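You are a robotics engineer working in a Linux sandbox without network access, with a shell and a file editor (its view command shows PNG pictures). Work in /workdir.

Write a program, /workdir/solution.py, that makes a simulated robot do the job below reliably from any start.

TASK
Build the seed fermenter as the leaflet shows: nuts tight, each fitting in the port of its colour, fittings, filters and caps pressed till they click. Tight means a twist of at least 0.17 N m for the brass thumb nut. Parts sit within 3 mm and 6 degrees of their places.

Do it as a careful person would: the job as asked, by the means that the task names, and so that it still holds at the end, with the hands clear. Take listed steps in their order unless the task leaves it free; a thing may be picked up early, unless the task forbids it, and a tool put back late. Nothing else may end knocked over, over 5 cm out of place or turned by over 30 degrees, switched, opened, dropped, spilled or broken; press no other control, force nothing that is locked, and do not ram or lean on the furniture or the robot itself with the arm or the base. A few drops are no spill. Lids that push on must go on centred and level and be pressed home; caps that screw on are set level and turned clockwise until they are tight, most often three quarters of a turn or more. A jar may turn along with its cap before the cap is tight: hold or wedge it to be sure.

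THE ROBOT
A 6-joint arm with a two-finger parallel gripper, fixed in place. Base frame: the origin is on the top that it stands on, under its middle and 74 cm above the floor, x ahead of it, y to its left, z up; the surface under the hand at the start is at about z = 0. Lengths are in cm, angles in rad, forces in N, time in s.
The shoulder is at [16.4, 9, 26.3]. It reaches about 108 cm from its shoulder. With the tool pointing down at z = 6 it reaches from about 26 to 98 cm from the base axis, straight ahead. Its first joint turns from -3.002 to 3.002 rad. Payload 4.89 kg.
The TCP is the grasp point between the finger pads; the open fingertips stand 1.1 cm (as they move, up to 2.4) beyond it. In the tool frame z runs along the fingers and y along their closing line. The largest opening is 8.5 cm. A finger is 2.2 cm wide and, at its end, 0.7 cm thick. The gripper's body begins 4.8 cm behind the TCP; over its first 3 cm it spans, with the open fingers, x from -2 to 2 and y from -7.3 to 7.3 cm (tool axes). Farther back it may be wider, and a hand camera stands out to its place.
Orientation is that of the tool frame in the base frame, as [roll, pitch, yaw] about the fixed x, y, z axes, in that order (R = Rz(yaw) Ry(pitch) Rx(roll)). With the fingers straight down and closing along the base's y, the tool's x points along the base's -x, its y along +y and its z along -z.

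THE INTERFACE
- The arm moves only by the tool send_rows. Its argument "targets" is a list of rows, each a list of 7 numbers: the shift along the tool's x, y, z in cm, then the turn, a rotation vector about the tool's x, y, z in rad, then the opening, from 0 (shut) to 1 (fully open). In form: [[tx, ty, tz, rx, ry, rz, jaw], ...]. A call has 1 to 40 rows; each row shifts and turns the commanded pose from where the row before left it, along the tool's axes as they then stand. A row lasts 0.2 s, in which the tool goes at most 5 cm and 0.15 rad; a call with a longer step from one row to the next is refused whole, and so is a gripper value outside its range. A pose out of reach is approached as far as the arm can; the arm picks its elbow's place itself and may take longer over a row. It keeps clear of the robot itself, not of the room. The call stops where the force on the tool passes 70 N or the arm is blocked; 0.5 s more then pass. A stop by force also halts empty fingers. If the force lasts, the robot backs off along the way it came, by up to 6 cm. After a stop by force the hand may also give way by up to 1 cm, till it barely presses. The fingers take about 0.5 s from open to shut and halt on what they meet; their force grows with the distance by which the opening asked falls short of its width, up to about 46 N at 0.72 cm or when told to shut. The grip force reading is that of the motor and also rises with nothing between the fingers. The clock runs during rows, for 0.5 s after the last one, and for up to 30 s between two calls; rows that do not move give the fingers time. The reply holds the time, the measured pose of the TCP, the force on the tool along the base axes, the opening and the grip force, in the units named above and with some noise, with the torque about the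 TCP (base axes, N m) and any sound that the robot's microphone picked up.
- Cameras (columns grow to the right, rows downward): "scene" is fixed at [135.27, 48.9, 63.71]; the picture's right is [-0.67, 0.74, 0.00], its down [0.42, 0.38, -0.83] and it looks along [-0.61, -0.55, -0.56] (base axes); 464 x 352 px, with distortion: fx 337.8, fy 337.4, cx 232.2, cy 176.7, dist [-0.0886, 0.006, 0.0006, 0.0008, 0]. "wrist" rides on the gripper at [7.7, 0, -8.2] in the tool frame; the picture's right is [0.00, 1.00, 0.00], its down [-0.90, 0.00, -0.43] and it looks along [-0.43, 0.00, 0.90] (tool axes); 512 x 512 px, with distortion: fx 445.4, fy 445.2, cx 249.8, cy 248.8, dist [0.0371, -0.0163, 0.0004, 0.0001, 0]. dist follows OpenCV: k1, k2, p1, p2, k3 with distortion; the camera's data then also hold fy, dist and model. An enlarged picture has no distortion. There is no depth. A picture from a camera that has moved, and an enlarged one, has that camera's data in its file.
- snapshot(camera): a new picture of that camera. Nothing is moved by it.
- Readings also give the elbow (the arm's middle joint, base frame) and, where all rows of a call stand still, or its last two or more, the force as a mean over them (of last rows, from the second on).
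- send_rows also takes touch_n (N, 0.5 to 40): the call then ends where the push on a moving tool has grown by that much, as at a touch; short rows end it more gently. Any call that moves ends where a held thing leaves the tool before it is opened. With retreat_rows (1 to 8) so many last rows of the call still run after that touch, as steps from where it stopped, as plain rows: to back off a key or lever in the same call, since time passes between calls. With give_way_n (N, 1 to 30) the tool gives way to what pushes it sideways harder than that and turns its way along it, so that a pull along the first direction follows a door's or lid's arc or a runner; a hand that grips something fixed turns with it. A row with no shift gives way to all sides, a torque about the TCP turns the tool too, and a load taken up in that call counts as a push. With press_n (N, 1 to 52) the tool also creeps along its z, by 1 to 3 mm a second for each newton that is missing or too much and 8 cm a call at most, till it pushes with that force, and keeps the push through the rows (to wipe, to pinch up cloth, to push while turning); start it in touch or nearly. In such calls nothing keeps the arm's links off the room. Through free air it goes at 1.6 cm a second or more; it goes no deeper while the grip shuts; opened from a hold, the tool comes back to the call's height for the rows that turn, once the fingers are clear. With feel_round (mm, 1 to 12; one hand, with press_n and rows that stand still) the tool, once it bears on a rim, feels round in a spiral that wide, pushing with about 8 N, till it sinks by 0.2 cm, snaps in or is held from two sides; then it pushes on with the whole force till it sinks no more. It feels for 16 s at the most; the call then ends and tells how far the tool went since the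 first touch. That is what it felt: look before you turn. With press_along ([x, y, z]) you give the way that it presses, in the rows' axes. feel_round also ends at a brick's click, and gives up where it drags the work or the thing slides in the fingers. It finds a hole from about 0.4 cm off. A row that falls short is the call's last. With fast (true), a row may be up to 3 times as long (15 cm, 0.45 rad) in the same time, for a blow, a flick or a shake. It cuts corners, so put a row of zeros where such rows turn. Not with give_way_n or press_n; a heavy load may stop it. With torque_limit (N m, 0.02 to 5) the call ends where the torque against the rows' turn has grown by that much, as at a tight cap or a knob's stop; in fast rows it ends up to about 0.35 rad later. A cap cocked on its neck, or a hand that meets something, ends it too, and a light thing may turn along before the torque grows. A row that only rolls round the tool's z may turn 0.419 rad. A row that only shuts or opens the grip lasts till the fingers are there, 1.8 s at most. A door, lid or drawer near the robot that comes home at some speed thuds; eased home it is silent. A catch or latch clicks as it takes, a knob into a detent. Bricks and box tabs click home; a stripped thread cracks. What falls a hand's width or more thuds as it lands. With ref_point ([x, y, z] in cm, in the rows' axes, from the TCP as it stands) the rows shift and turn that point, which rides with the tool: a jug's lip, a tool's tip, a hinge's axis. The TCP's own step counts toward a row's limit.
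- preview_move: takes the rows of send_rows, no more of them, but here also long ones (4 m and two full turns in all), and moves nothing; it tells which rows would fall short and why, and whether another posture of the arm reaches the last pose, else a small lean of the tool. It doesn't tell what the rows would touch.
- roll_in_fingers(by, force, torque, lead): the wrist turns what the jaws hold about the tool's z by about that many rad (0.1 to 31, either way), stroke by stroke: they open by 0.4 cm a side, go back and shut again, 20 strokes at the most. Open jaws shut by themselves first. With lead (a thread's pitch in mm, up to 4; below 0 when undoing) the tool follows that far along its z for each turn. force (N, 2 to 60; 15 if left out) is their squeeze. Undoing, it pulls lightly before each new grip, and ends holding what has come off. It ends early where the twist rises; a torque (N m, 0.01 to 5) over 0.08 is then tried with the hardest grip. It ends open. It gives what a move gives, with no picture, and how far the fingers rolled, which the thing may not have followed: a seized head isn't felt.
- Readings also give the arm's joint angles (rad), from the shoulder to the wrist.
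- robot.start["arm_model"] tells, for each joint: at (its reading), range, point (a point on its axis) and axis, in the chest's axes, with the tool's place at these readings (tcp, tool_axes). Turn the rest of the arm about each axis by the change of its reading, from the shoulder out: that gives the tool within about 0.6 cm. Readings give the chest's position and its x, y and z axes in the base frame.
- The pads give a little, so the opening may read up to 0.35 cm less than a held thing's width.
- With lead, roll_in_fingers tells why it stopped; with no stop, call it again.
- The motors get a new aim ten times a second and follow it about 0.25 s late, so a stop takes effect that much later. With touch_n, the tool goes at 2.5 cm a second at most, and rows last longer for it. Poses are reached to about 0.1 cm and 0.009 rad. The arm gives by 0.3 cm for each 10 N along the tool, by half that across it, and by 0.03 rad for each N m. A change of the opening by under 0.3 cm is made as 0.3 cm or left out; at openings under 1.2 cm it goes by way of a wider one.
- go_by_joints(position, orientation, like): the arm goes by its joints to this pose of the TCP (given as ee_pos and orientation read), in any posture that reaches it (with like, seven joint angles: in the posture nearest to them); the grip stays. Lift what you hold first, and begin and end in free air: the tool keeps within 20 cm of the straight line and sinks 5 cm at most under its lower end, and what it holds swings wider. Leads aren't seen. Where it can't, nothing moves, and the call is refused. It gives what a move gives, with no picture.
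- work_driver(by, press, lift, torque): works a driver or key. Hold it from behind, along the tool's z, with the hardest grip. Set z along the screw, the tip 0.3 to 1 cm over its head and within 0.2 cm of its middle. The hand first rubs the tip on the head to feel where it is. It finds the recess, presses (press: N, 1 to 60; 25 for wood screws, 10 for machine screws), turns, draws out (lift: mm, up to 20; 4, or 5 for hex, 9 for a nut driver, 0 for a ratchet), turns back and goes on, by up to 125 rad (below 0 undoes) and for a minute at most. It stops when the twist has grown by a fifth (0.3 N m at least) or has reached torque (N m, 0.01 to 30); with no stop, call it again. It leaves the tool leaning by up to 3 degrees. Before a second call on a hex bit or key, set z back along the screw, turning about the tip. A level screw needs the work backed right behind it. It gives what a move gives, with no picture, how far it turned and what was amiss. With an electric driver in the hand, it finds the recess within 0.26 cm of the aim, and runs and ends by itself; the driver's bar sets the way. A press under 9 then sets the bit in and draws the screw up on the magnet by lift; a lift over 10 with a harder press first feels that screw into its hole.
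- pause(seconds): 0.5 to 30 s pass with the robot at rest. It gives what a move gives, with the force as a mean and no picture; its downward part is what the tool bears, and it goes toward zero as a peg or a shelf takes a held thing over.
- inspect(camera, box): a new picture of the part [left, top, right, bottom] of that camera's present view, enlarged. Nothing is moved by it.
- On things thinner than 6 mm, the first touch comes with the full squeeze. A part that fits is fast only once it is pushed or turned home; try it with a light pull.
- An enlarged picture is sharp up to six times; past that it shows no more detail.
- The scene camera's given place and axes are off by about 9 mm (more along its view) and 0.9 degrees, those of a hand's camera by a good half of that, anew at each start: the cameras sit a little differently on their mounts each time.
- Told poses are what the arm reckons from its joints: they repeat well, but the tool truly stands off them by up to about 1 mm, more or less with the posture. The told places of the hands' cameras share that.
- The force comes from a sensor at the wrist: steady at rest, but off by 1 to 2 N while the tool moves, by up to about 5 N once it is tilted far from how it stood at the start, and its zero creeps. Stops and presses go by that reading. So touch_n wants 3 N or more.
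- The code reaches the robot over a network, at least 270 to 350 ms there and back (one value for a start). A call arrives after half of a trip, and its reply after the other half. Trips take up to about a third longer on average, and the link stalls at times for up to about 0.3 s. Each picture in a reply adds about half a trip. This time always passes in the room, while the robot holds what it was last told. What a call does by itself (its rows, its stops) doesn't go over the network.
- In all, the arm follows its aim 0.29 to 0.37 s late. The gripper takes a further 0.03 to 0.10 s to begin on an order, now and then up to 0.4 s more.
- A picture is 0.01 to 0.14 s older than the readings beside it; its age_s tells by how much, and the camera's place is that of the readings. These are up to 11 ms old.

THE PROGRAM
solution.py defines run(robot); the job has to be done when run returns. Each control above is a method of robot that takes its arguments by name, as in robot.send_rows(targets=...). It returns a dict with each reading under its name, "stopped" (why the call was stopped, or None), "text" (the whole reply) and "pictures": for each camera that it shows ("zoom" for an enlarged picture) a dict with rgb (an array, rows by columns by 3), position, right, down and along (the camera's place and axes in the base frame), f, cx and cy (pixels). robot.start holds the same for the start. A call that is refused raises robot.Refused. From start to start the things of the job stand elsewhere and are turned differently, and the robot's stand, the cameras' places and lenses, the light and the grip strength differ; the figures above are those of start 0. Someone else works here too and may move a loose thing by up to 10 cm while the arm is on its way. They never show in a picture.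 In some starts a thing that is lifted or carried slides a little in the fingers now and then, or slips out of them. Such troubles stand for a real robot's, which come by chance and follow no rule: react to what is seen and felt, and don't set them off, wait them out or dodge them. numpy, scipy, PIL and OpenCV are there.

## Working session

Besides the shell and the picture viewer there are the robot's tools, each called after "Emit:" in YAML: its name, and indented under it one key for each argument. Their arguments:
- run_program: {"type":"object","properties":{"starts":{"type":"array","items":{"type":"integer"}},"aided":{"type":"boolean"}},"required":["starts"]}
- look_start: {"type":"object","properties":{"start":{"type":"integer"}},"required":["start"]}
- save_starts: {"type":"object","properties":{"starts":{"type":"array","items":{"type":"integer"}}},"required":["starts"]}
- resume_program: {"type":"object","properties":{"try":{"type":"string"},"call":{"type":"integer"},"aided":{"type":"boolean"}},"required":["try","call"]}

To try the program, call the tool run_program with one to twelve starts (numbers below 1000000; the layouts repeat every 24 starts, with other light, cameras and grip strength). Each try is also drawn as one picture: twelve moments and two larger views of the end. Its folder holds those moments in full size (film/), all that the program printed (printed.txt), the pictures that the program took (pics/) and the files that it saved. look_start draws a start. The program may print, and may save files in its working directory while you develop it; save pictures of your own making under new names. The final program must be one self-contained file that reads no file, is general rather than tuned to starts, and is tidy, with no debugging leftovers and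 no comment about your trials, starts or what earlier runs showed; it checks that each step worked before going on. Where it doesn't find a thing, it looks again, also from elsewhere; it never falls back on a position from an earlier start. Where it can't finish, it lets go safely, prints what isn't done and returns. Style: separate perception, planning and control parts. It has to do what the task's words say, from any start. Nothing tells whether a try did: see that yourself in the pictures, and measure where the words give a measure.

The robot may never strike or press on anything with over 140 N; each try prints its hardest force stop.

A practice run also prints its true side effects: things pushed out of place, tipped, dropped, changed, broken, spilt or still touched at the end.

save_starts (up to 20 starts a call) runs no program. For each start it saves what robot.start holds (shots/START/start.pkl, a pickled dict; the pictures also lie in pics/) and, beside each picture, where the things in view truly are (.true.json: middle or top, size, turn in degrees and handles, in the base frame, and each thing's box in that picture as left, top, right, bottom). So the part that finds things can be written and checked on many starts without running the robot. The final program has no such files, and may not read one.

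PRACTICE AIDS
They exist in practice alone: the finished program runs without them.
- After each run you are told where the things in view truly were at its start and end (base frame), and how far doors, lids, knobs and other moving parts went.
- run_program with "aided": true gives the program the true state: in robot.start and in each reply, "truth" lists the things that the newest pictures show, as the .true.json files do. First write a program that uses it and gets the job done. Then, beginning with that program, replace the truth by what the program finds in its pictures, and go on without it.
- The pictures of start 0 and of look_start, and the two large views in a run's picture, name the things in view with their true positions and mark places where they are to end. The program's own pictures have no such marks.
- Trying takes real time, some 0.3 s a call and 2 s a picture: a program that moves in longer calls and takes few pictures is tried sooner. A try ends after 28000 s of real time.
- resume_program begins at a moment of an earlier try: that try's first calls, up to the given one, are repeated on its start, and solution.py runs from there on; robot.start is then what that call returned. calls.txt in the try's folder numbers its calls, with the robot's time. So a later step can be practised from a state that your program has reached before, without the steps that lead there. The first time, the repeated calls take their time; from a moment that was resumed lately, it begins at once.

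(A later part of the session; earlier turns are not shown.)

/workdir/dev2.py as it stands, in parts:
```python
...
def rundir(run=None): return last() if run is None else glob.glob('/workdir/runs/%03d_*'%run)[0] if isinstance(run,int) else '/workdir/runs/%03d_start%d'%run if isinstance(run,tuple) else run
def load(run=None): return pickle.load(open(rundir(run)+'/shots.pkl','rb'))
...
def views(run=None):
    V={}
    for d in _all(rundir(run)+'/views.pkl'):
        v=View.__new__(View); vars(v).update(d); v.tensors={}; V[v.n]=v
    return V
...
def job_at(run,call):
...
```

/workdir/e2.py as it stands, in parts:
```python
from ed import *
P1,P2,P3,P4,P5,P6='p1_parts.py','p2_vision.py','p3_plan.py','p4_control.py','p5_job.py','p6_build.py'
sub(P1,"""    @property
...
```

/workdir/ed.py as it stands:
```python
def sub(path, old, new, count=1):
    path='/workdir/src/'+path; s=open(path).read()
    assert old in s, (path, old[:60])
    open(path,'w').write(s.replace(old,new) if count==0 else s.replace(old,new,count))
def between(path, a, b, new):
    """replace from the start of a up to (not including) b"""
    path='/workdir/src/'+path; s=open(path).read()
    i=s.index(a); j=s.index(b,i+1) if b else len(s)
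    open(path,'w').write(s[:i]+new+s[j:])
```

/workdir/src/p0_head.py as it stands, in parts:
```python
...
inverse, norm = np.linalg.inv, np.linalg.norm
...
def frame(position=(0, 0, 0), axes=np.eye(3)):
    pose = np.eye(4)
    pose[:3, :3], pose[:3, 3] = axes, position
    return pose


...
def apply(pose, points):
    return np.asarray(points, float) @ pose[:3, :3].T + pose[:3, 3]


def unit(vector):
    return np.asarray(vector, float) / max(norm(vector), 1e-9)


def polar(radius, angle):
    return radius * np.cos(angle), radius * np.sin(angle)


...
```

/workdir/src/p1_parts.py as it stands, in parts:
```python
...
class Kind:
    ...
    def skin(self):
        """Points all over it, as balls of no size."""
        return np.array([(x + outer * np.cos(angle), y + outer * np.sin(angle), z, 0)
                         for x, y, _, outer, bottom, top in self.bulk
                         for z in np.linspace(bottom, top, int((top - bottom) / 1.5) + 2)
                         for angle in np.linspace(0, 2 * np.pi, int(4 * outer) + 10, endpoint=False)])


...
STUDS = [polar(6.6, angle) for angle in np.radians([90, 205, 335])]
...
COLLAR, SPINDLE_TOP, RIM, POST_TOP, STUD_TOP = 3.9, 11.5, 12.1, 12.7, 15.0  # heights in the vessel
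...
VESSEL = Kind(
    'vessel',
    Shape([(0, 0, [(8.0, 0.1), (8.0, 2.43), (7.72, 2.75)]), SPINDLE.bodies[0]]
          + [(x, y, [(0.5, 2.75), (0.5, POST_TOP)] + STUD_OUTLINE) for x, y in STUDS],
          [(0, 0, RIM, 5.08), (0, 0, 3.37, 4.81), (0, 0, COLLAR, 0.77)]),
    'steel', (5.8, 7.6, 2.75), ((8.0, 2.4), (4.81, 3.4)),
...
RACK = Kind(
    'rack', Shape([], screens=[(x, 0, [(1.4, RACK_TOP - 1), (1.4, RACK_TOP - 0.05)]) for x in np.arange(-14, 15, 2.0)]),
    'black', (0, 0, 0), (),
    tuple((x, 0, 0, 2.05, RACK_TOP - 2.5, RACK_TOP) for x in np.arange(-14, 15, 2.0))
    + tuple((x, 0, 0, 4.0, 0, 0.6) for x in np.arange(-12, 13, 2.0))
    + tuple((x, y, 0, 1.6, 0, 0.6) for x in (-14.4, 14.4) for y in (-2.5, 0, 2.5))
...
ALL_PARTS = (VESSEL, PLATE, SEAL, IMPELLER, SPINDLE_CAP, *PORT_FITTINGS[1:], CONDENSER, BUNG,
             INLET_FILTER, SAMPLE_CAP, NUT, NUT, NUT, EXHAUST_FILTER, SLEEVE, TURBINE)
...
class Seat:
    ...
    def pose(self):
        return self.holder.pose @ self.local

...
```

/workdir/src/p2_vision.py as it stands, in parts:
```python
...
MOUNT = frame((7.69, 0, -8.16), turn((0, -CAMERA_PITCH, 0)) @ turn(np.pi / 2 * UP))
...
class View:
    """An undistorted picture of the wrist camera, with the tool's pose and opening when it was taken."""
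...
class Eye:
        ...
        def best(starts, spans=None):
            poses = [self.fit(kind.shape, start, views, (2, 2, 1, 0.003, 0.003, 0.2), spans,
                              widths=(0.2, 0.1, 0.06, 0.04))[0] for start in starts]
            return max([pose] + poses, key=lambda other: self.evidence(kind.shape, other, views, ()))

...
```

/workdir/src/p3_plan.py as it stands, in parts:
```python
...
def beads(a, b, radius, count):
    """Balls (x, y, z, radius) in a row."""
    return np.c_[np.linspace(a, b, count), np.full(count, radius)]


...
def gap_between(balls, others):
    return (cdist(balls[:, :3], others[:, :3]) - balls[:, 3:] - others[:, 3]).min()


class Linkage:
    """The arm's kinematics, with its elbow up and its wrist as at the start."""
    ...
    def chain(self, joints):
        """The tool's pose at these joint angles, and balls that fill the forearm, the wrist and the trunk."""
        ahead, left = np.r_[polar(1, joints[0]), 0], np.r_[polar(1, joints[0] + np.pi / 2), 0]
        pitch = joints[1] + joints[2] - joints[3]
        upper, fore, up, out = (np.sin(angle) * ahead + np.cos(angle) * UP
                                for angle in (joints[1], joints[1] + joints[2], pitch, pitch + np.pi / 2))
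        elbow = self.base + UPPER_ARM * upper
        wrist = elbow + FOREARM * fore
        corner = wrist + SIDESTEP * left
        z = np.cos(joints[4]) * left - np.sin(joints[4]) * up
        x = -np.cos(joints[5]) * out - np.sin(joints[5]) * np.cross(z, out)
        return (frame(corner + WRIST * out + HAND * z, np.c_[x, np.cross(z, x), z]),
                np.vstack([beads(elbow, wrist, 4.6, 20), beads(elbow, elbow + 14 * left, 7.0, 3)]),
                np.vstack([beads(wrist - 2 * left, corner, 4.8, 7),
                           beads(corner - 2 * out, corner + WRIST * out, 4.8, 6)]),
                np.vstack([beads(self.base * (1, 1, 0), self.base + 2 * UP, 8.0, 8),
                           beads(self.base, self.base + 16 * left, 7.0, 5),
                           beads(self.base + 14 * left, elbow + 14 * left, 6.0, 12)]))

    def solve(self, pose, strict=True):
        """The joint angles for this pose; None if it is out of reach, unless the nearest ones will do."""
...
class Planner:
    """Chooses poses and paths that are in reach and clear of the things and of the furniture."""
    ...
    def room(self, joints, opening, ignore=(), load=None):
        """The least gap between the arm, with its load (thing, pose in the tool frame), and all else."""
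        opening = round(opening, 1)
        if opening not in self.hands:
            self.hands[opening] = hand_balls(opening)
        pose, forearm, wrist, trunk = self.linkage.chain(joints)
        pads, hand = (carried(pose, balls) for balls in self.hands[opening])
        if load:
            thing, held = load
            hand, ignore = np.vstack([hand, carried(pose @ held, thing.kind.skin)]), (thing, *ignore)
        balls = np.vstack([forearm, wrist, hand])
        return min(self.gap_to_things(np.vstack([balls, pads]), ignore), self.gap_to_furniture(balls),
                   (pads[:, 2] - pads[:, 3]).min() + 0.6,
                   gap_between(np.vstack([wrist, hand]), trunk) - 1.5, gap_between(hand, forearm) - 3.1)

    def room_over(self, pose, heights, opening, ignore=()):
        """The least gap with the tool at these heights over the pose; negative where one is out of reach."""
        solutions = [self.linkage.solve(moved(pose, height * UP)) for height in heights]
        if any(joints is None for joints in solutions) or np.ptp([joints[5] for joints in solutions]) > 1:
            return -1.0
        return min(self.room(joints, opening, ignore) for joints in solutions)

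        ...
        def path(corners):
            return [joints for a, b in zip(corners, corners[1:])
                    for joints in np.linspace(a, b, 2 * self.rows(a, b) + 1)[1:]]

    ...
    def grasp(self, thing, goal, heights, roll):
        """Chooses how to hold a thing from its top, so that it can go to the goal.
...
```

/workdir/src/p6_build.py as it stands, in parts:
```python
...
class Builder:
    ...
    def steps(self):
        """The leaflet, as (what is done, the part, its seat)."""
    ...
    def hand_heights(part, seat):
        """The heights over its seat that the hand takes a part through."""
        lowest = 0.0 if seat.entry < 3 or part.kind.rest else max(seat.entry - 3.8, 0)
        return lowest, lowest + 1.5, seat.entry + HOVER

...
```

```bash
cd /workdir && for r in 028_start3 040_start12 042_start16 049_start16; do echo "## $r"; grep -E "leant|CHECKPOINT|RAKE|DRAG|UPTURN" runs/$r/log.txt | grep -B1 leant | sed -E 's/F \[.*g [0-9.]+//' | cut -c1-220; done
```

```text
## 028_start3
[172|849] == CHECKPOINT 2 thread_on impeller real 849s t 444.2
[198|1072]     send_rows 8 [ 2.13 -0.18  2.27] {'touch_n': 6} -> z 3.61   ['the forearm leant on something, up to 12 N']
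[200|1077]     send_rows 2 [0. 0. 0.] {} -> z 3.49   ['the forearm leant on something, up to 12 N']
--
[514|1947]   UPTURN thumb nut (-45, 35, '[89.   0.   1.1] lean 9 low 0.12')
[519|1958]     send_rows 7 [ 1.95 -0.08  1.95] {'touch_n': 6} -> z 2.71   ['the forearm leant on something, up to 4 N']
## 040_start12
[210|273]   UPTURN thumb nut (55, -23, '[89.  -5.2  1.2] lean 100 low -0.11')
[223|301]     send_rows 7 [ 0.66 -0.02  1.19] {'touch_n': 4} -> z 2.73   ['the forearm leant on something, up to 5 N']
## 042_start16
[298|456]   RAKE spindle cap [112.1  11.4   0.6] (array([114.1,  11.4,   0.6]), array([ 0.485, -0.   , -0.875]), array([-4.,  0.,  0.]))
[324|507]     send_rows 5 [-0.89  0.02  1.39] {'touch_n': 6} -> z 3.77   ['the forearm leant on something, up to 28 N']
[326|510]     send_rows 2 [0. 0. 0.] {} -> z 3.96   ['the forearm leant on something, up to 36 N']
[327|513]     send_rows 2 [0. 0. 0.] {} -> z 3.97   ['the forearm leant on something, up to 14 N']
--
[440|765]   DRAG seal ring (array([107.816,  -4.027,   3.681]), array([ 0.459, -0.265, -0.848]), array([-3.759,  1.368,  0.   ])) 0s
[445|778]     send_rows 12 [-3.4   0.69 -1.99] {'touch_n': 12} -> z 3.89   ['the forearm leant on something, up to 14 N']
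[446|780]     send_rows 3 [ 1.07 -0.01 -1.69] {} -> z 5.67   ['the forearm leant on something, up to 11 N']
## 049_start16
[331|784]   RAKE spindle cap [119.6  13.1   0.6] (array([122. ,  13.2,   1. ]), array([ 0.799, -0.   , -0.602]), array([-4.,  0.,  0.]))
[334|791]     send_rows 11 [-1.29  1.03  1.27] {'touch_n': 3} -> z 9.25   ['the forearm leant on something, up to 10 N']
--
[434|1054]   RAKE spindle cap [111.4  12.4   0.6] (array([113.4,  12.4,   0.6]), array([ 0.485, -0.   , -0.875]), array([-4.,  0.,  0.]))
[460|1120]     send_rows 5 [-0.87 -0.01  1.49] {'touch_n': 6} -> z 2.96   ['the forearm leant on something, up to 5 N']
[462|1124]     send_rows 2 [0. 0. 0.] {} -> z 3.00   ['the forearm leant on something, up to 7 N']
[463|1126]     send_rows 5 [ 1.29  0.   -2.14] {'touch_n': 12} -> z 5.33   ['the forearm leant on something, up to 7 N']
```

```bash
cd /workdir && cat > q_.py <<'E'
from dev2 import *
def local(L,T):
    j=L.solve(T,strict=False); pose,fore,wrist,trunk=L.chain(j)
    a=unit(fore[19,:3]-fore[0,:3]); left=np.r_[polar(1,j[0]+np.pi/2),0]
    return frame(fore[19,:3],np.c_[a,left,np.cross(a,left)]),j
for run,n,ck in (((28,3),199,172),((28,3),520,172),((42,16),325,216),((49,16),461,None),((40,12),221,None)):
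    V=views(run); s=pickle.load(open('shots/%d/start.pkl'%run[1],'rb')); L=Linkage(s)
    if n not in V: n=max(k for k in V if k<=n)
    T=V[n].tool; F,j=local(L,T)
    st=pickle.load(open(sorted(glob.glob(rundir(run)+'/ck*'))[0],'rb'))
    print(run,n,T[:3,3].round(1),'tilt %.0f'%np.degrees(np.arccos(-T[2,2])),'wrist',F[:3,3].round(1),'pitch %.0f'%np.degrees(j[1]+j[2]))
    for k,t in zip((*ALL_PARTS,RACK),st['things']):
        if t['pose'] is None: continue
        p=apply(inverse(F)@t['pose'],k.skin[:,:3]); d=np.hypot(np.hypot(p[:,1],p[:,2]),np.maximum(p[:,0],0)); i=d.argmin()
        if d[i]<12.5 and (k.rest or k in (VESSEL,RACK)): print('    ',k.name,'dist %.1f'%d[i],'along,left,up',p[i].round(1))
E
OMP_NUM_THREADS=1 python3 q_.py; grep -E "^\[(22[0-3])\|" runs/040_start12/log.txt | cut -c1-200
```

```text
[221|296]     in hand thumb nut q 0.59>0.78 d [-0.3  -0.03  0.33 -0.27  7.23 -1.13]
[222|299]     send_rows 4 [ 1.33 -0.01  1.48] {'touch_n': 12} -> z 4.02 F [-0.7, -2.1, -0.9] T [0.27, -0.08, 0.01] o 2.37 g 57.6  
[223|301]     send_rows 7 [ 0.66 -0.02  1.19] {'touch_n': 4} -> z 2.73 F [-0.3, -1.9, -0.8] T [0.22, -0.04, 0.05] o 2.37 g 57.2  ['the forearm leant on something, up to 5 N']Traceback (most recent call last):
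  File "/workdir/q_.py", line 7, in <module>
    V=views(run); s=pickle.load(open('shots/%d/start.pkl'%run[1],'rb')); L=Linkage(s)
  File "/workdir/dev2.py", line 34, in views
    for d in _all(rundir(run)+'/views.pkl'):
             ~~~~^^^^^^^^^^^^^^^^^^^^^^^^^^
  File "/workdir/dev2.py", line 28, in _all
    with open(path,'rb') as f:
         ~~~~^^^^^^^^^^^
FileNotFoundError: [Errno 2] No such file or directory: '/workdir/runs/028_start3/views.pkl'
```

```bash
cd /workdir && sed -i 's/((28,3),199,172),((28,3),520,172),//' q_.py && OMP_NUM_THREADS=1 python3 q_.py
```

```text
(42, 16) 325 [109.3  12.6   3.7] tilt 34 wrist [87.  -2.8 18.2] pitch 100
     vessel dist 6.0 along,left,up [-7.5 -3.8 -4.6]
(49, 16) 461 [107.3  11.9   3. ] tilt 31 wrist [86.  -5.  18.9] pitch 106
     vessel dist 6.0 along,left,up [-5.7 -1.9 -5.7]
(40, 12) 221 [89.  -6.9  5.9] tilt 22 wrist [ 75.4 -25.2  29.8] pitch 114
```

```bash
cd /workdir && cp src/p3_plan.py /tmp/p3_old.py && cat > e_.py <<'E'
from ed import *
sub('p3_plan.py',"np.vstack([beads(elbow, wrist, 4.6, 20), beads(elbow, elbow + 14 * left, 7.0, 3)]),","np.vstack([beads(elbow, wrist + 2.6 * fore, 6.2, 21), beads(elbow, elbow + 14 * left, 7.0, 3)]),")
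sub('p3_plan.py',"gap_between(hand, forearm) - 3.1)","gap_between(hand, forearm) - 1.5)")
E
python3 e_.py; for r in 35 36 37; do for d in runs/0${r}_start*; do echo -n "$(basename $d):$(ls $d | grep -c '^ck') "; done; done; echo; cat > q_.py <<'E'
from dev2 import *
import dev2, sys
new=(Linkage.chain,Planner.room)
ns=dict(vars(dev2)); exec(open('/tmp/p3_old.py').read(),ns); old=(ns['Linkage'].chain,ns['Planner'].room)
def use(v): Linkage.chain,Planner.room=v
dirs=sorted(glob.glob('runs/03[67]_start*'))[int(sys.argv[1])::2]
for d in dirs:
    cks=sorted(glob.glob(d+'/ck*')); out=[]
    for f in cks:
        st=pickle.load(open(f,'rb'))
        if st['step'] in range(9,20): continue
        job=job_at(d,int(f[-8:-4])); _,part,seat=job.steps()[st['step']]
        if part.mounted: continue
        res=[]
        for v in (old,new):
            use(v); r=job.planner.grasp(part,seat.pose,job.hand_heights(part,seat),0)
            if r:
                T=part.pose@r[0]; res.append((round(np.degrees(np.arctan2(-T[0,1],T[1,1]))),round(np.degrees(np.arccos(min(1,-T[2,2])))), round(job.planner.room_over(T,(0,2.5,5),part.kind.width+1.2,(part,)),2)))
            else: res.append(None)
        if not res[1] or not res[0] or res[0][:2]!=res[1][:2]: out.append((part.kind.name,res))
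    print(d,len(cks),out,flush=True)
E
(OMP_NUM_THREADS=1 python3 q_.py 0 > o1.txt 2>&1 &) ; OMP_NUM_THREADS=1 timeout 560 python3 q_.py 1 > o2.txt 2>&1; sleep 5; cat o1.txt o2.txt | sed 's/np.float64//g' | cut -c1-330
```

```text
035_start0:16 035_start1:15 035_start2:15 035_start3:19 035_start4:19 035_start5:19 035_start6:17 035_start7:17 035_start8:18 035_start9:18 036_start72:30 036_start73:30 036_start74:30 036_start75:30 036_start76:30 036_start77:30 036_start78:0 036_start79:30 036_start80:30 036_start81:30 036_start82:30 036_start83:30 037_start100:30 037_start101:30 037_start102:30 037_start103:30 037_start104:30 037_start105:30 037_start106:30 037_start78:30 037_start96:30 037_start97:30 037_start98:30 037_start99:30 
runs/036_start72 30 []
runs/036_start74 30 []
runs/036_start76 30 [('spindle cap', [(-160, 34, (0.87)), (-165, 31, (0.87))])]
runs/036_start78 0 []
runs/036_start80 30 [('spindle cap', [(-160, 37, (0.9)), None])]
runs/036_start82 30 []
runs/037_start100 30 [('spindle cap', [(-160, 34, (0.97)), (-165, 31, (0.96))])]
runs/037_start102 30 []
runs/037_start104 30 [('spindle cap', [(-160, 37, (0.9)), (-170, 34, (0.32))])]
runs/037_start106 30 []
runs/037_start96 30 []
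runs/037_start98 30 []
runs/036_start73 30 []
runs/036_start75 30 [('seal ring', [(-155, 37, (0.85)), (-140, 34, (0.85))])]
runs/036_start77 30 []
runs/036_start79 30 []
runs/036_start81 30 []
runs/036_start83 30 [('spindle cap', [(-160, 37, (0.89)), (-160, 34, (0.89))]), ('seal ring', [(-150, 37, (0.82)), (-140, 34, (0.81))])]
runs/037_start101 30 []
runs/037_start103 30 []
runs/037_start105 30 []
runs/037_start78 30 []
runs/037_start97 30 []
runs/037_start99 30 [('seal ring', [(-155, 34, (0.86)), (-140, 34, (0.86))])]
```

```bash
cd /workdir && cat > q_.py <<'E'
from dev2 import *
def local(L,T):
    j=L.solve(T,strict=False); pose,fore,wrist,trunk=L.chain(j)
    a=unit(fore[19,:3]-fore[0,:3]); left=np.r_[polar(1,j[0]+np.pi/2),0]
    return frame(fore[20,:3]-2.6*a,np.c_[a,left,np.cross(a,left)]),j
import dev2
for d in sorted(glob.glob('runs/03[67]_start*')+glob.glob('runs/04[29]_start*')):
    cks=sorted(glob.glob(d+'/ck*'))
    if not cks: continue
    st=pickle.load(open(cks[0],'rb')); L=Linkage(st['start']); Vp=st['things'][0]['pose']
    tops=apply(Vp,[(x,y,STUD_TOP) for x,y in STUDS]); best=(99,)
    if os.path.exists(d+'/views.pkl'): Ts={n:v.tool for n,v in views(d).items()}
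    else:
        Ts={}
        for f in glob.glob(d+'/pics/*_zoom.json'):
            p=json.load(open(f)); p['rgb']=np.zeros((2,2,3)); Ts[int(os.path.basename(f).split('_')[0])]=View(p,8,MOUNT).tool
    for n,T in Ts.items():
        if T[0,3]<95 or T[2,3]>6: continue
        F,j=local(L,T); p=apply(inverse(F),tops); dd=np.hypot(np.hypot(p[:,1],p[:,2]),np.maximum(p[:,0]-2.6,0)); i=dd.argmin()
        if dd[i]<best[0]: best=(round(dd[i],2),n,p[i].round(1),T[:3,3].round(1))
    if best[0]<8: print(d,best,flush=True)
E
OMP_NUM_THREADS=1 timeout 570 python3 q_.py | sed 's/np.float64//g; s/array//g'
```

```text
runs/036_start75 ((5.92), 159, ([-11.5,  -0.3,  -5.9]), ([108.2,   6.5,   2.8]))
runs/036_start76 ((7.06), 129, ([-12.5,   0.6,  -7. ]), ([108. ,   5.2,   2.8]))
runs/036_start80 ((5.69), 125, ([-13.3,  -0.4,  -5.7]), ([108.7,  11. ,   2.8]))
runs/036_start83 ((6.03), 149, ([-10.4,   2. ,  -5.7]), ([108. ,   5.3,   2.8]))
runs/037_start100 ((7.11), 130, ([-12.4,   0.7,  -7.1]), ([107.9,   5.1,   2.9]))
runs/037_start102 ((7.59), 157, ([-12. ,  -1.3,  -7.5]), ([107.5,   4.7,   2.7]))
runs/037_start104 ((5.75), 145, ([-13.5,  -0.6,  -5.7]), ([108.8,  10.8,   2.9]))
runs/037_start78 ((7.54), 161, ([-11.9,  -1.2,  -7.5]), ([107.5,   4.7,   2.8]))
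runs/037_start99 ((6.65), 174, ([-12.2,  -0.8,  -6.6]), ([108.2,   6.6,   2.9]))
runs/042_start10 ((6.41), 368, ([-13.1,  -2.4,  -5.9]), ([108.5,   5.3,   2.6]))
runs/042_start16 ((6.19), 325, ([-7.7, -4.1, -4.6]), ([109.3,  12.6,   3.7]))
runs/042_start20 ((5.03), 310, ([-12.7,   4.5,  -2.2]), ([109.4,   2.3,   2.7]))
runs/042_start22 ((5.72), 240, ([-9.5,  2.3, -5.2]), ([108.3,  13.1,   2.9]))
runs/042_start6 ((5.99), 276, ([-12.7,  -4.2,  -4.3]), ([109.5,   9.2,   2.8]))
runs/049_start13 ((5.25), 432, ([-13.3,  -2.6,  -4.5]), ([109.5,  12. ,   2.9]))
runs/049_start16 ((5.07), 293, ([-15.1,  -3.2,  -3.9]), ([110.9,   5.4,   4.2]))
runs/049_start23 ((5.52), 291, ([-21.1,   1.2,  -5.4]), ([111.1,   6.2,   4.3]))
```

```bash
cd /workdir && cp /tmp/p3_old.py src/p3_plan.py && cat > e_.py <<'E'
from ed import *
sub('p3_plan.py','''"""The tool's pose at these joint angles, and balls that fill the forearm, the wrist and the trunk."""''','''"""The tool's pose at these joint angles, and balls that fill the forearm, its bulky end, wrist and trunk."""''')
sub('p3_plan.py','''beads(elbow, elbow + 14 * left, 7.0, 3)]),
''','''beads(elbow, elbow + 14 * left, 7.0, 3)]),
                beads(wrist - 4.5 * fore - left, wrist + 4 * fore - left, 6.6, 4),
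''')
sub('p3_plan.py',"pose, forearm, wrist, trunk = self.linkage.chain(joints)","pose, forearm, housing, wrist, trunk = self.linkage.chain(joints)")
sub('p3_plan.py',"balls = np.vstack([forearm, wrist, hand])","balls = np.vstack([forearm, housing, wrist, hand])")
E
python3 e_.py; cat > q_.py <<'E'
from dev2 import *
import dev2, sys
new=(Linkage.chain,Planner.room)
ns=dict(vars(dev2)); exec(open('/tmp/p3_old.py').read(),ns); old=(ns['Linkage'].chain,ns['Planner'].room)
def use(v): Linkage.chain,Planner.room=v
dirs=sorted(glob.glob('runs/03[67]_start*')+glob.glob('runs/04[29]_start*'))[int(sys.argv[1])::2]
for d in dirs:
    cks=sorted(glob.glob(d+'/ck*')); out=[]
    for f in cks:
        st=pickle.load(open(f,'rb'))
        if st['step'] in range(9,20): continue
        job=job_at(d,int(f[-8:-4])); _,part,seat=job.steps()[st['step']]
        if part.mounted or part.pose is None: continue
        res=[]
        for v in (old,new):
            use(v); r=job.planner.grasp(part,seat.pose,job.hand_heights(part,seat),0)
            if r:
                T=part.pose@r[0]; res.append((round(np.degrees(np.arctan2(-T[0,1],T[1,1]))),round(np.degrees(np.arccos(min(1,-T[2,2])))), round(job.planner.room_over(T,(0,2.5,5),part.kind.width+1.2,(part,)),2)))
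            else: res.append(None)
        if res[0] and (not res[1] or res[0][:2]!=res[1][:2]): out.append((part.kind.name,part.pose[:2,3].round(1),res))
    if out: print(d,len(cks),out,flush=True)
E
(OMP_NUM_THREADS=1 python3 q_.py 0 > o1.txt 2>&1 &) ; OMP_NUM_THREADS=1 timeout 560 python3 q_.py 1 > o2.txt 2>&1; sleep 15; cat o1.txt o2.txt | sed 's/np.float64//g' | cut -c1-330; pgrep -f q_.py
```

```text
runs/036_start76 30 [('seal ring', array([110.1,  -5.4]), [(-150, 34, (0.8)), (-160, 34, (0.8))])]
runs/036_start80 30 [('seal ring', array([108.5,  -8.9]), [(-155, 28, (0.82)), (-165, 28, (0.82))])]
runs/037_start100 30 [('seal ring', array([110. ,  -5.3]), [(-150, 34, (0.89)), (-155, 31, (0.89))])]
runs/037_start104 30 [('seal ring', array([108.4,  -9.1]), [(-155, 28, (0.82)), (-165, 28, (0.82))])]
```

```bash
cd /workdir && ls && wc -l src/*.py && cat x10.py && cat build.sh
```

```text
a_.py
an1.py
b_.py
bak
base.py
build.sh
c_.py
cal1.py
cal2.py
cal3.py
cal4.py
cal5.py
cal6.py
cfg.json
cl.py
d_.py
dev.py
dev2.py
e1.py
e2.py
e_.py
ed.py
idstat.py
k_.py
keep
lg.sh
lgd.sh
mont.py
mount0.pkl
o1.txt
o2.txt
pics
q_.py
qs.py
rp.py
runs
shots
solution.py
src
start0
t1.py
t10.py
t11.py
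t12.py
t13.py
t2.py
t3.py
t4.py
t5.py
t6.py
t7.py
t8.py
t9.py
v
x1.py
x10.py
x11.py
x2.py
x3.py
x4.py
x5.py
x6.py
x7.py
x8.py
x9.py
   165 src/devtail.py
    89 src/kin.py
    92 src/p0_head.py
   332 src/p1_parts.py
   477 src/p2_vision.py
   442 src/p3_plan.py
   131 src/p4_control.py
   395 src/p5_job.py
   415 src/p6_build.py
   203 src/vis.py
  2741 total
# sets small parts right beside the vessel (the program is not told), then builds without running the nuts down
shop, arm, eye, P = job.shop, job.arm, job.eye, job.planner
def main(job=job, shop=shop, arm=arm, P=P):
    job.attempt(job.prepare); V = shop.thing(VESSEL)
    rng = np.random.default_rng(int(abs(V.pose[0, 3]) * 1000))
    parts = [t for t in shop.things if t.kind in (NUT, SAMPLE_CAP, INLET_FILTER, EXHAUST_FILTER)]
    parts = [parts[i] for i in rng.permutation(6)[:4]]; was = {}
    for part, angle in zip(parts, np.arange(4) * np.pi / 2 + rng.uniform(0, 6.3)):
        for _ in range(6):
            goal = upright((*(V.pose[:2, 3] + polar(8 + part.kind.radius + rng.uniform(0.3, 1.5), angle + rng.uniform(-0.4, 0.4))), eye.bench))
            c = P.gap_to_things(carried(goal, part.kind.skin), (part, V)) > 1 and P.grasp(part, goal, (0.2, 3), arm.roll)
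            if c: break
        if not c: continue
        old = part.pose
        try:
            job.pick(part, c[0]); goal = goal @ upright((0, 0, 0), c[1])
            shop.travel(moved(goal @ inverse(shop.load[1]), 3 * UP)); arm.settle(moved(goal @ inverse(shop.load[1]), UP))
            arm.follow([moved(goal @ inverse(shop.load[1]), -0.4 * UP)], 0.2, touch_n=4); job.let_go(); was[part] = old
            log('STAGED', part.kind.name, part.pose[:3, 3], 'far %.1f' % norm((part.pose - V.pose)[:2, 3]))
        except Trouble as t:
            job.astray.append(part); job.attempt(job.recover)
    failed = set()
    for action, part, seat in job.steps():
        if action in (job.run_down, job.tighten) or seat.holder in failed or part.kind in (TURBINE, SLEEVE, IMPELLER, SPINDLE_CAP):
            DEV['step'] += 1; continue
        if part in was: part.pose = was.pop(part)
        try: job.attempt(action, part, seat); log('DONE', part.kind.name)
        except Trouble as t:
            log('FAILED', part.kind.name, t, truth_of(part.kind)); failed.add(part)
            try: job.free_hand()
            except Trouble: shop.load = None
            job.astray.clear(); arm.grip(FULL_OPENING)
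main()
#!/bin/bash
# build.sh [final] | build.sh '{"stop":"sleeve","resume":[10,120],"script":"x.py"}'
cd /workdir
if [ "$1" = final ]; then cat src/p[0-9]*.py > solution.py; else cat src/p[0-9]*.py src/devtail.py > solution.py; echo "${1:-{\}}" > cfg.json; fi
python3 -m py_compile solution.py && rm -rf __pycache__
```

```bash
cd /workdir && cat src/devtail.py
```

```text
# ================= DEV ONLY =================
import pickle, time, json, os, glob, traceback
np.set_printoptions(suppress=True, linewidth=200, precision=3)
LOG = open('log.txt', 'a')
DEV = dict(calls=0, views=[], fits=[], t0=time.time(), job=None)
CFG = json.load(open('/workdir/cfg.json'))
def log(*a): print(f"[{DEV['calls']}|{time.time() - DEV['t0']:.0f}]", *a, file=LOG, flush=True)
def p6(T): return np.r_[T[:3, 3], np.degrees(lean_of(T)[:2]), np.degrees(yaw_of(T))]
def d6(a, b): return np.r_[(b - a)[:3, 3], np.degrees(turn_between(a, b))]
def shape_name(s): return next((k.name for k in ALL_PARTS if s in (k.shape, k.whole)), '?')
class Spy:
    def __init__(s, robot): s.robot, s.start, s.Refused = robot, robot.start, robot.Refused
    def __getattr__(s, name):
        def call(**kw):
            r = getattr(s.robot, name)(**kw); DEV['calls'] += 1
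            if r.get('truth'): DEV['truth'] = r['truth']; DEV.setdefault('all', {}).update({(t['name'], round(t['centre'][0] / 3), round(t['centre'][1] / 3)): t for t in r['truth'] if 'centre' in t})
            if name in ('inspect', 'snapshot') and 'heard' in r['text']: log('    heard in picture', r['text'].partition('heard')[2][:40])
            if name not in ('inspect', 'snapshot'):
                opts = {k: v for k, v in kw.items() if k not in ('targets', 'press_along')}
                rows = np.array(kw.get('targets', [[0] * 7]))
                extra = [l for l in r['text'].split('\n') if l.split(':')[0] not in ('t', 'ee_pos', 'orientation', 'force', 'ft_torque', 'opening', 'grip_force', 'joint angles', 'elbow', 'chest position', 'chest axes', 'mean force', "joints allow a turn about the tool's z of") and l.strip()]
                if opts or extra or r['stopped'] or CFG.get('all') or abs(r['force'][2]) > 5:
                    log('   ', name, len(rows), rows[:, :3].sum(0), opts, '-> z %.2f' % r['ee_pos'][2], 'F', r.get('mean force', r['force']), 'T', r['ft_torque'], 'o', r['opening'], 'g', r['grip_force'], (r['stopped'] or '')[:70], [e for e in extra if not e.startswith("stopped") and "so far" not in e] or '')
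            return r
        return call
def patch(cls, name):
    old = getattr(cls, name)
    def deco(f):
        setattr(cls, name, lambda *a, **k: f(old, *a, **k))
    return deco
@patch(Eye, 'look')
def _(old, s, *a, **k):
    v = old(s, *a, **k); v.n = DEV['calls']
    pickle.dump(dict(rgb=v.rgb, opening=v.opening, focal=v.focal, centre=v.centre, size=v.size, tool=v.tool, n=v.n, mount=s.mount, bench_colour=s.bench_colour, bench=s.bench), open('views.pkl', 'ab'))
    return v
@patch(Eye, 'fit')
def _(old, s, shape, pose, views, spread, spans=None, others=(), *a, **k):
    P, q = old(s, shape, pose, views, spread, spans, others, *a, **k)
    if not DEV.get('mute'): pickle.dump(dict(name=shape_name(shape), whole=any(k.whole is shape for k in ALL_PARTS), start=pose, pose=P, q=q, views=[v.n for v in views], others=[(o.kind.name, o.pose) for o in others], mount=s.mount), open('fits.pkl', 'ab'))
    DEV.setdefault('qs', []).append(q)
    if not DEV.get('quiet') and not DEV.get('mute'): log('    fit', shape_name(shape), [v.n for v in views], 'q %.2f' % q, 'd', d6(pose, P), 'at', p6(P))
    return P, q
@patch(Workshop, 'identify')
def _(old, s, kind, position, *a):
    DEV['quiet'] = True; t, q = old(s, kind, position, *a); DEV['quiet'] = False
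    d = [norm(np.array(x['centre'][:2]) - t.pose[:2, 3]) for x in DEV.get('all', {}).values() if kind.name in x['name']]
    log('  identify', kind.name, position[:2], '->', t.pose[:2, 3], 'q %.2f' % q, 'off %.1f' % min(d) if d else ''); return t, q
@patch(Eye, 'calibrate')
def _(old, s, *a):
    DEV['quiet'] = True; poses, q = old(s, *a); DEV['quiet'] = False
    log('  calibrate', d6(np.eye(4), inverse(MOUNT) @ s.mount), [p6(p) for p in poses], 'q %.2f' % q); return poses, q
@patch(Arm, 'match_readings')
def _(old, s):
    old(s); log('  MATCH', s.offset, (s.told_mount - MOUNT)[:3, 3])
@patch(Workshop, 'touch_top')
def _(old, s, *a):
    r = old(s, *a); log('  TOUCH %.2f' % r); return r
@patch(Builder, 'choose_grasp')
def _(old, s, thing, *a):
    t = time.time(); r = old(s, thing, *a); T = thing.pose @ r
    log('  grasp', thing.kind.name, 'yaw %.0f tilt %.0f' % (np.degrees(np.arctan2(-T[0, 1], T[1, 1])), np.degrees(np.arccos(min(1, -T[2, 2])))), '%.1fs' % (time.time() - t)); return r
@patch(Workshop, 'gauge')
def _(old, s, thing, seat, view):
    DEV['quiet'] = True; DEV['qs'] = []; r = old(s, thing, seat, view); DEV['quiet'] = False
    tr = [(t['centre'], t.get('foot_top_z'), t.get('tilt')) for t in DEV.get('truth', []) if thing.kind.name.split()[-1] in t['name'] and 'centre' in t and norm(np.array(t['centre'][:2]) - thing.pose[:2, 3]) < 1.5]
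    log('  gauge', thing.kind.name, 'None' if r[1] < 0.35 else '%.2f lean %.1f' % (seat.height(r[0]), np.degrees(norm(lean_of(r[0])))), 'q', np.array(DEV['qs']).round(2), tr or ''); return r
def truth_of(kind):
    words = kind.name.split()
    return [(t['name'], t['centre'], t.get('tilt')) for t in DEV.get('truth', []) if 'centre' in t and all(w in t['name'] for w in words[-1:]) and (len(words) < 2 or words[-1] not in ('cap', 'filter', 'probe') or words[0] in t['name'])]
def tell(kind, pose): return 'None' if pose is None else '%s lean %.0f low %.2f' % (Thing(kind, pose).middle.round(1), np.degrees(norm(lean_of(pose))), Thing(kind, pose).lowest)
@patch(Eye, 'attitudes')
def _(old, s, kind, point, view, others):
    DEV['mute'] = True; t = time.time(); r = old(s, kind, point, view, others); DEV['mute'] = False
    log('  attitudes', view.n, point.round(1), tell(kind, r[0]), 'ev %.0f' % s.evidence(kind.whole or kind.shape, r[0], [view], others), '%.0fs' % (time.time() - t)); return r
@patch(Workshop, 'examine')
def _(old, s, kind, *a):
    DEV['quiet'] = True; DEV['qs'] = []; r = old(s, kind, *a); DEV['quiet'] = False
    log('  EXAMINE', kind.name, tell(kind, r), 'q %.2f' % DEV['qs'][-1], truth_of(kind)); return r
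@patch(Planner, 'upturn')
def _(old, s, thing, *a):
    r = old(s, thing, *a); tl = lambda T: round(np.degrees(np.arccos(min(1, -T[2, 2]))) * np.sign(T[2, 0] + 1e-9))
    log('  UPTURN', thing.kind.name, r and (tl(thing.pose @ r[0]), tl(r[1] @ r[0]), tell(thing.kind, r[1]))); return r
@patch(Planner, 'drag')
def _(old, s, thing):
    t = time.time(); r = old(s, thing); log('  DRAG', thing.kind.name, r and (r[0][:3, 3], r[0][:3, 2], r[1]), '%.0fs' % (time.time() - t)); return r
@patch(Planner, 'rake')
def _(old, s, thing, load):
    r = old(s, thing, load); log('  RAKE', thing.kind.name, thing.middle.round(1), r and (apply(r[0] @ load[1], load[0].kind.bottom * UP).round(1), r[0][:3, 2], r[1])); return r
@patch(Workshop, 'measure_load')
def _(old, s):
    DEV['quiet'] = True; DEV['qs'] = []; before = s.load
    try: r = old(s)
    finally: DEV['quiet'] = False
    log('    in hand', before[0].kind.name, 'q %.2f>%.2f' % (DEV['qs'][0], max(DEV['qs'])), 'd', d6(before[1], s.load[1]).round(2)); return r
@patch(Builder, 'lower')
def _(old, s, seat, height, *a):
    r = old(s, seat, height, *a); log('  lower to %.2f got %.2f' % (height, r)); return r
@patch(Trouble, '__init__')
def _(old, s, *a): old(s, *a); log('!! TROUBLE', *a)
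class Halt(BaseException): pass
def checkpoint(job, tag):
    sh = job.shop
    st = dict(things=[{k: v for k, v in vars(t).items() if k != 'kind'} for t in sh.things], eye={k: v for k, v in vars(job.eye).items() if k not in ('robot', 'arm')},
              arm={k: v for k, v in vars(job.arm).items() if k not in ('robot', 'reply')}, ports={k.name: v for k, v in job.ports.items()},
              load=sh.load and (sh.things.index(sh.load[0]), sh.load[1]), start=DEV['start'], tag=tag, step=DEV.get('step', 0))
    pickle.dump(st, open('ck%04d.pkl' % DEV['calls'], 'wb')); log('== CHECKPOINT', tag, 'real %.0fs' % (time.time() - DEV['t0']), 't', job.arm.reply['t'])
@patch(Builder, 'attempt')
def _(old, s, action, *a):
    if not a: return None if DEV.get('state') else old(s, action)
    DEV['step'] = DEV.get('step', -1) + 1
    if DEV['step'] < DEV.get('state', {}).get('step', 0) or DEV['step'] in CFG.get('skip', []): return
    checkpoint(s, '%d %s %s' % (DEV['step'], action.__name__, a[0].kind.name))
    if CFG.get('stop') == DEV['step']: raise Halt()
    if CFG.get('probe') and DEV['step'] == 20:
        def tz(n):
            r = []
            for _ in range(n): s.arm.send(np.zeros((2, 6))); r.append(s.arm.reply['ft_torque'][2])
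            return np.mean(r)
        def yaws(nut):
            s.arm.robot.snapshot(camera='wrist'); tr = DEV.get('truth', [])
            n = [t.get('yaw') for t in tr if 'nut' in t['name'] and norm(np.array(t['centre'][:2]) - nut.pose[:2, 3]) < 2 and t['centre'][2] > 10]
            v = [(t.get('yaw'), t['centre'], t.get('tilt')) for t in tr if 'plate' in t['name'] and t['centre'][2] > 10]
            return n[-1:], v[-1:]
        nuts = s.steps()[6:9]
        for _, nut, seat in nuts + nuts[:1]:
            s.spin(nut, seat, 0); zero = tz(3); y0 = yaws(nut); s.arm.grip(0); T = [tz(1) - zero]; Y = [yaws(nut)[0]]; I = [0]; S = ''
            for k in range(45):
                lim = (0.5, 0.06, 0.1, 0.15)[k % 4]
                st = s.arm.twist(0.1, torque_limit=lim); S += 'x' if st else '.'
                I.append(s.arm.reply['ft_torque'][2] - zero); T.append(tz(1) - zero); Y.append(yaws(nut)[0])
                if abs(T[-1]) > 0.45 or k > 4 and Y[-1] and Y[-5] and abs(Y[-1][0] - Y[-5][0]) < 3: break
            s.arm.grip(NUT.width + 0.9); y1 = yaws(nut); s.arm.shift(APPROACH * UP)
            log('PROBE zero %.2f' % zero, y0, y1, S); log('PROBE I', np.round(100 * np.array(I)).astype(int).tolist()); log('PROBE T', np.round(100 * np.array(T)).astype(int).tolist()); log('PROBE Y', [int(y[0]) if y else None for y in Y])
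        raise Halt()
    return old(s, action, *a)
@patch(Builder, '__init__')
def _(old, s, robot):
    st = DEV.get('state')
    if st: now, robot.start = robot.start, st['start']
    old(s, robot); DEV['job'] = s
    if st:
        for t, d in zip(s.shop.things, st['things']): vars(t).update(d)
        vars(s.eye).update(st['eye']); s.arm.reply = now; vars(s.arm).update(st['arm'])
        s.ports = {k: st['ports'][k.name] for k in PORT_FITTINGS}
        s.shop.load = st['load'] and (s.shop.things[st['load'][0]], st['load'][1])
_run = run
def run(robot):
    robot = Spy(robot); DEV['start'] = robot.start
    for f in glob.glob('/workdir/shots/*/start.pkl'):
        n = f.split('/')[-2]
        if n in CFG and np.allclose(pickle.load(open(f, 'rb'))['pictures']['scene']['position'], robot.start['pictures']['scene']['position']): CFG.update(CFG[n])
    globals().update(CFG.get('set', {}))
    if robot.start['t'] > 0:
        run_no, call = CFG['resume']
        DEV['state'] = pickle.load(open('/workdir/runs/' + run_no + '/ck%04d.pkl' % call, 'rb')); DEV['start'] = DEV['state']['start']; DEV['calls'] = call
    try:
        if CFG.get('script'):
            job = Builder(robot); exec(open('/workdir/' + CFG['script']).read(), {**globals(), 'job': job, 'robot': robot})
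        else: _run(robot)
    except Halt: log('halted')
    except Exception: log(''.join(l for l in traceback.format_exc().splitlines(True) if '^^' not in l and 'old' not in l)[-900:]); print('EXC')
    log('TRUTH', [(t['name'], t.get('centre')) for t in DEV.get('truth', [])])
    log('END real %.0fs' % (time.time() - DEV['t0']))
```

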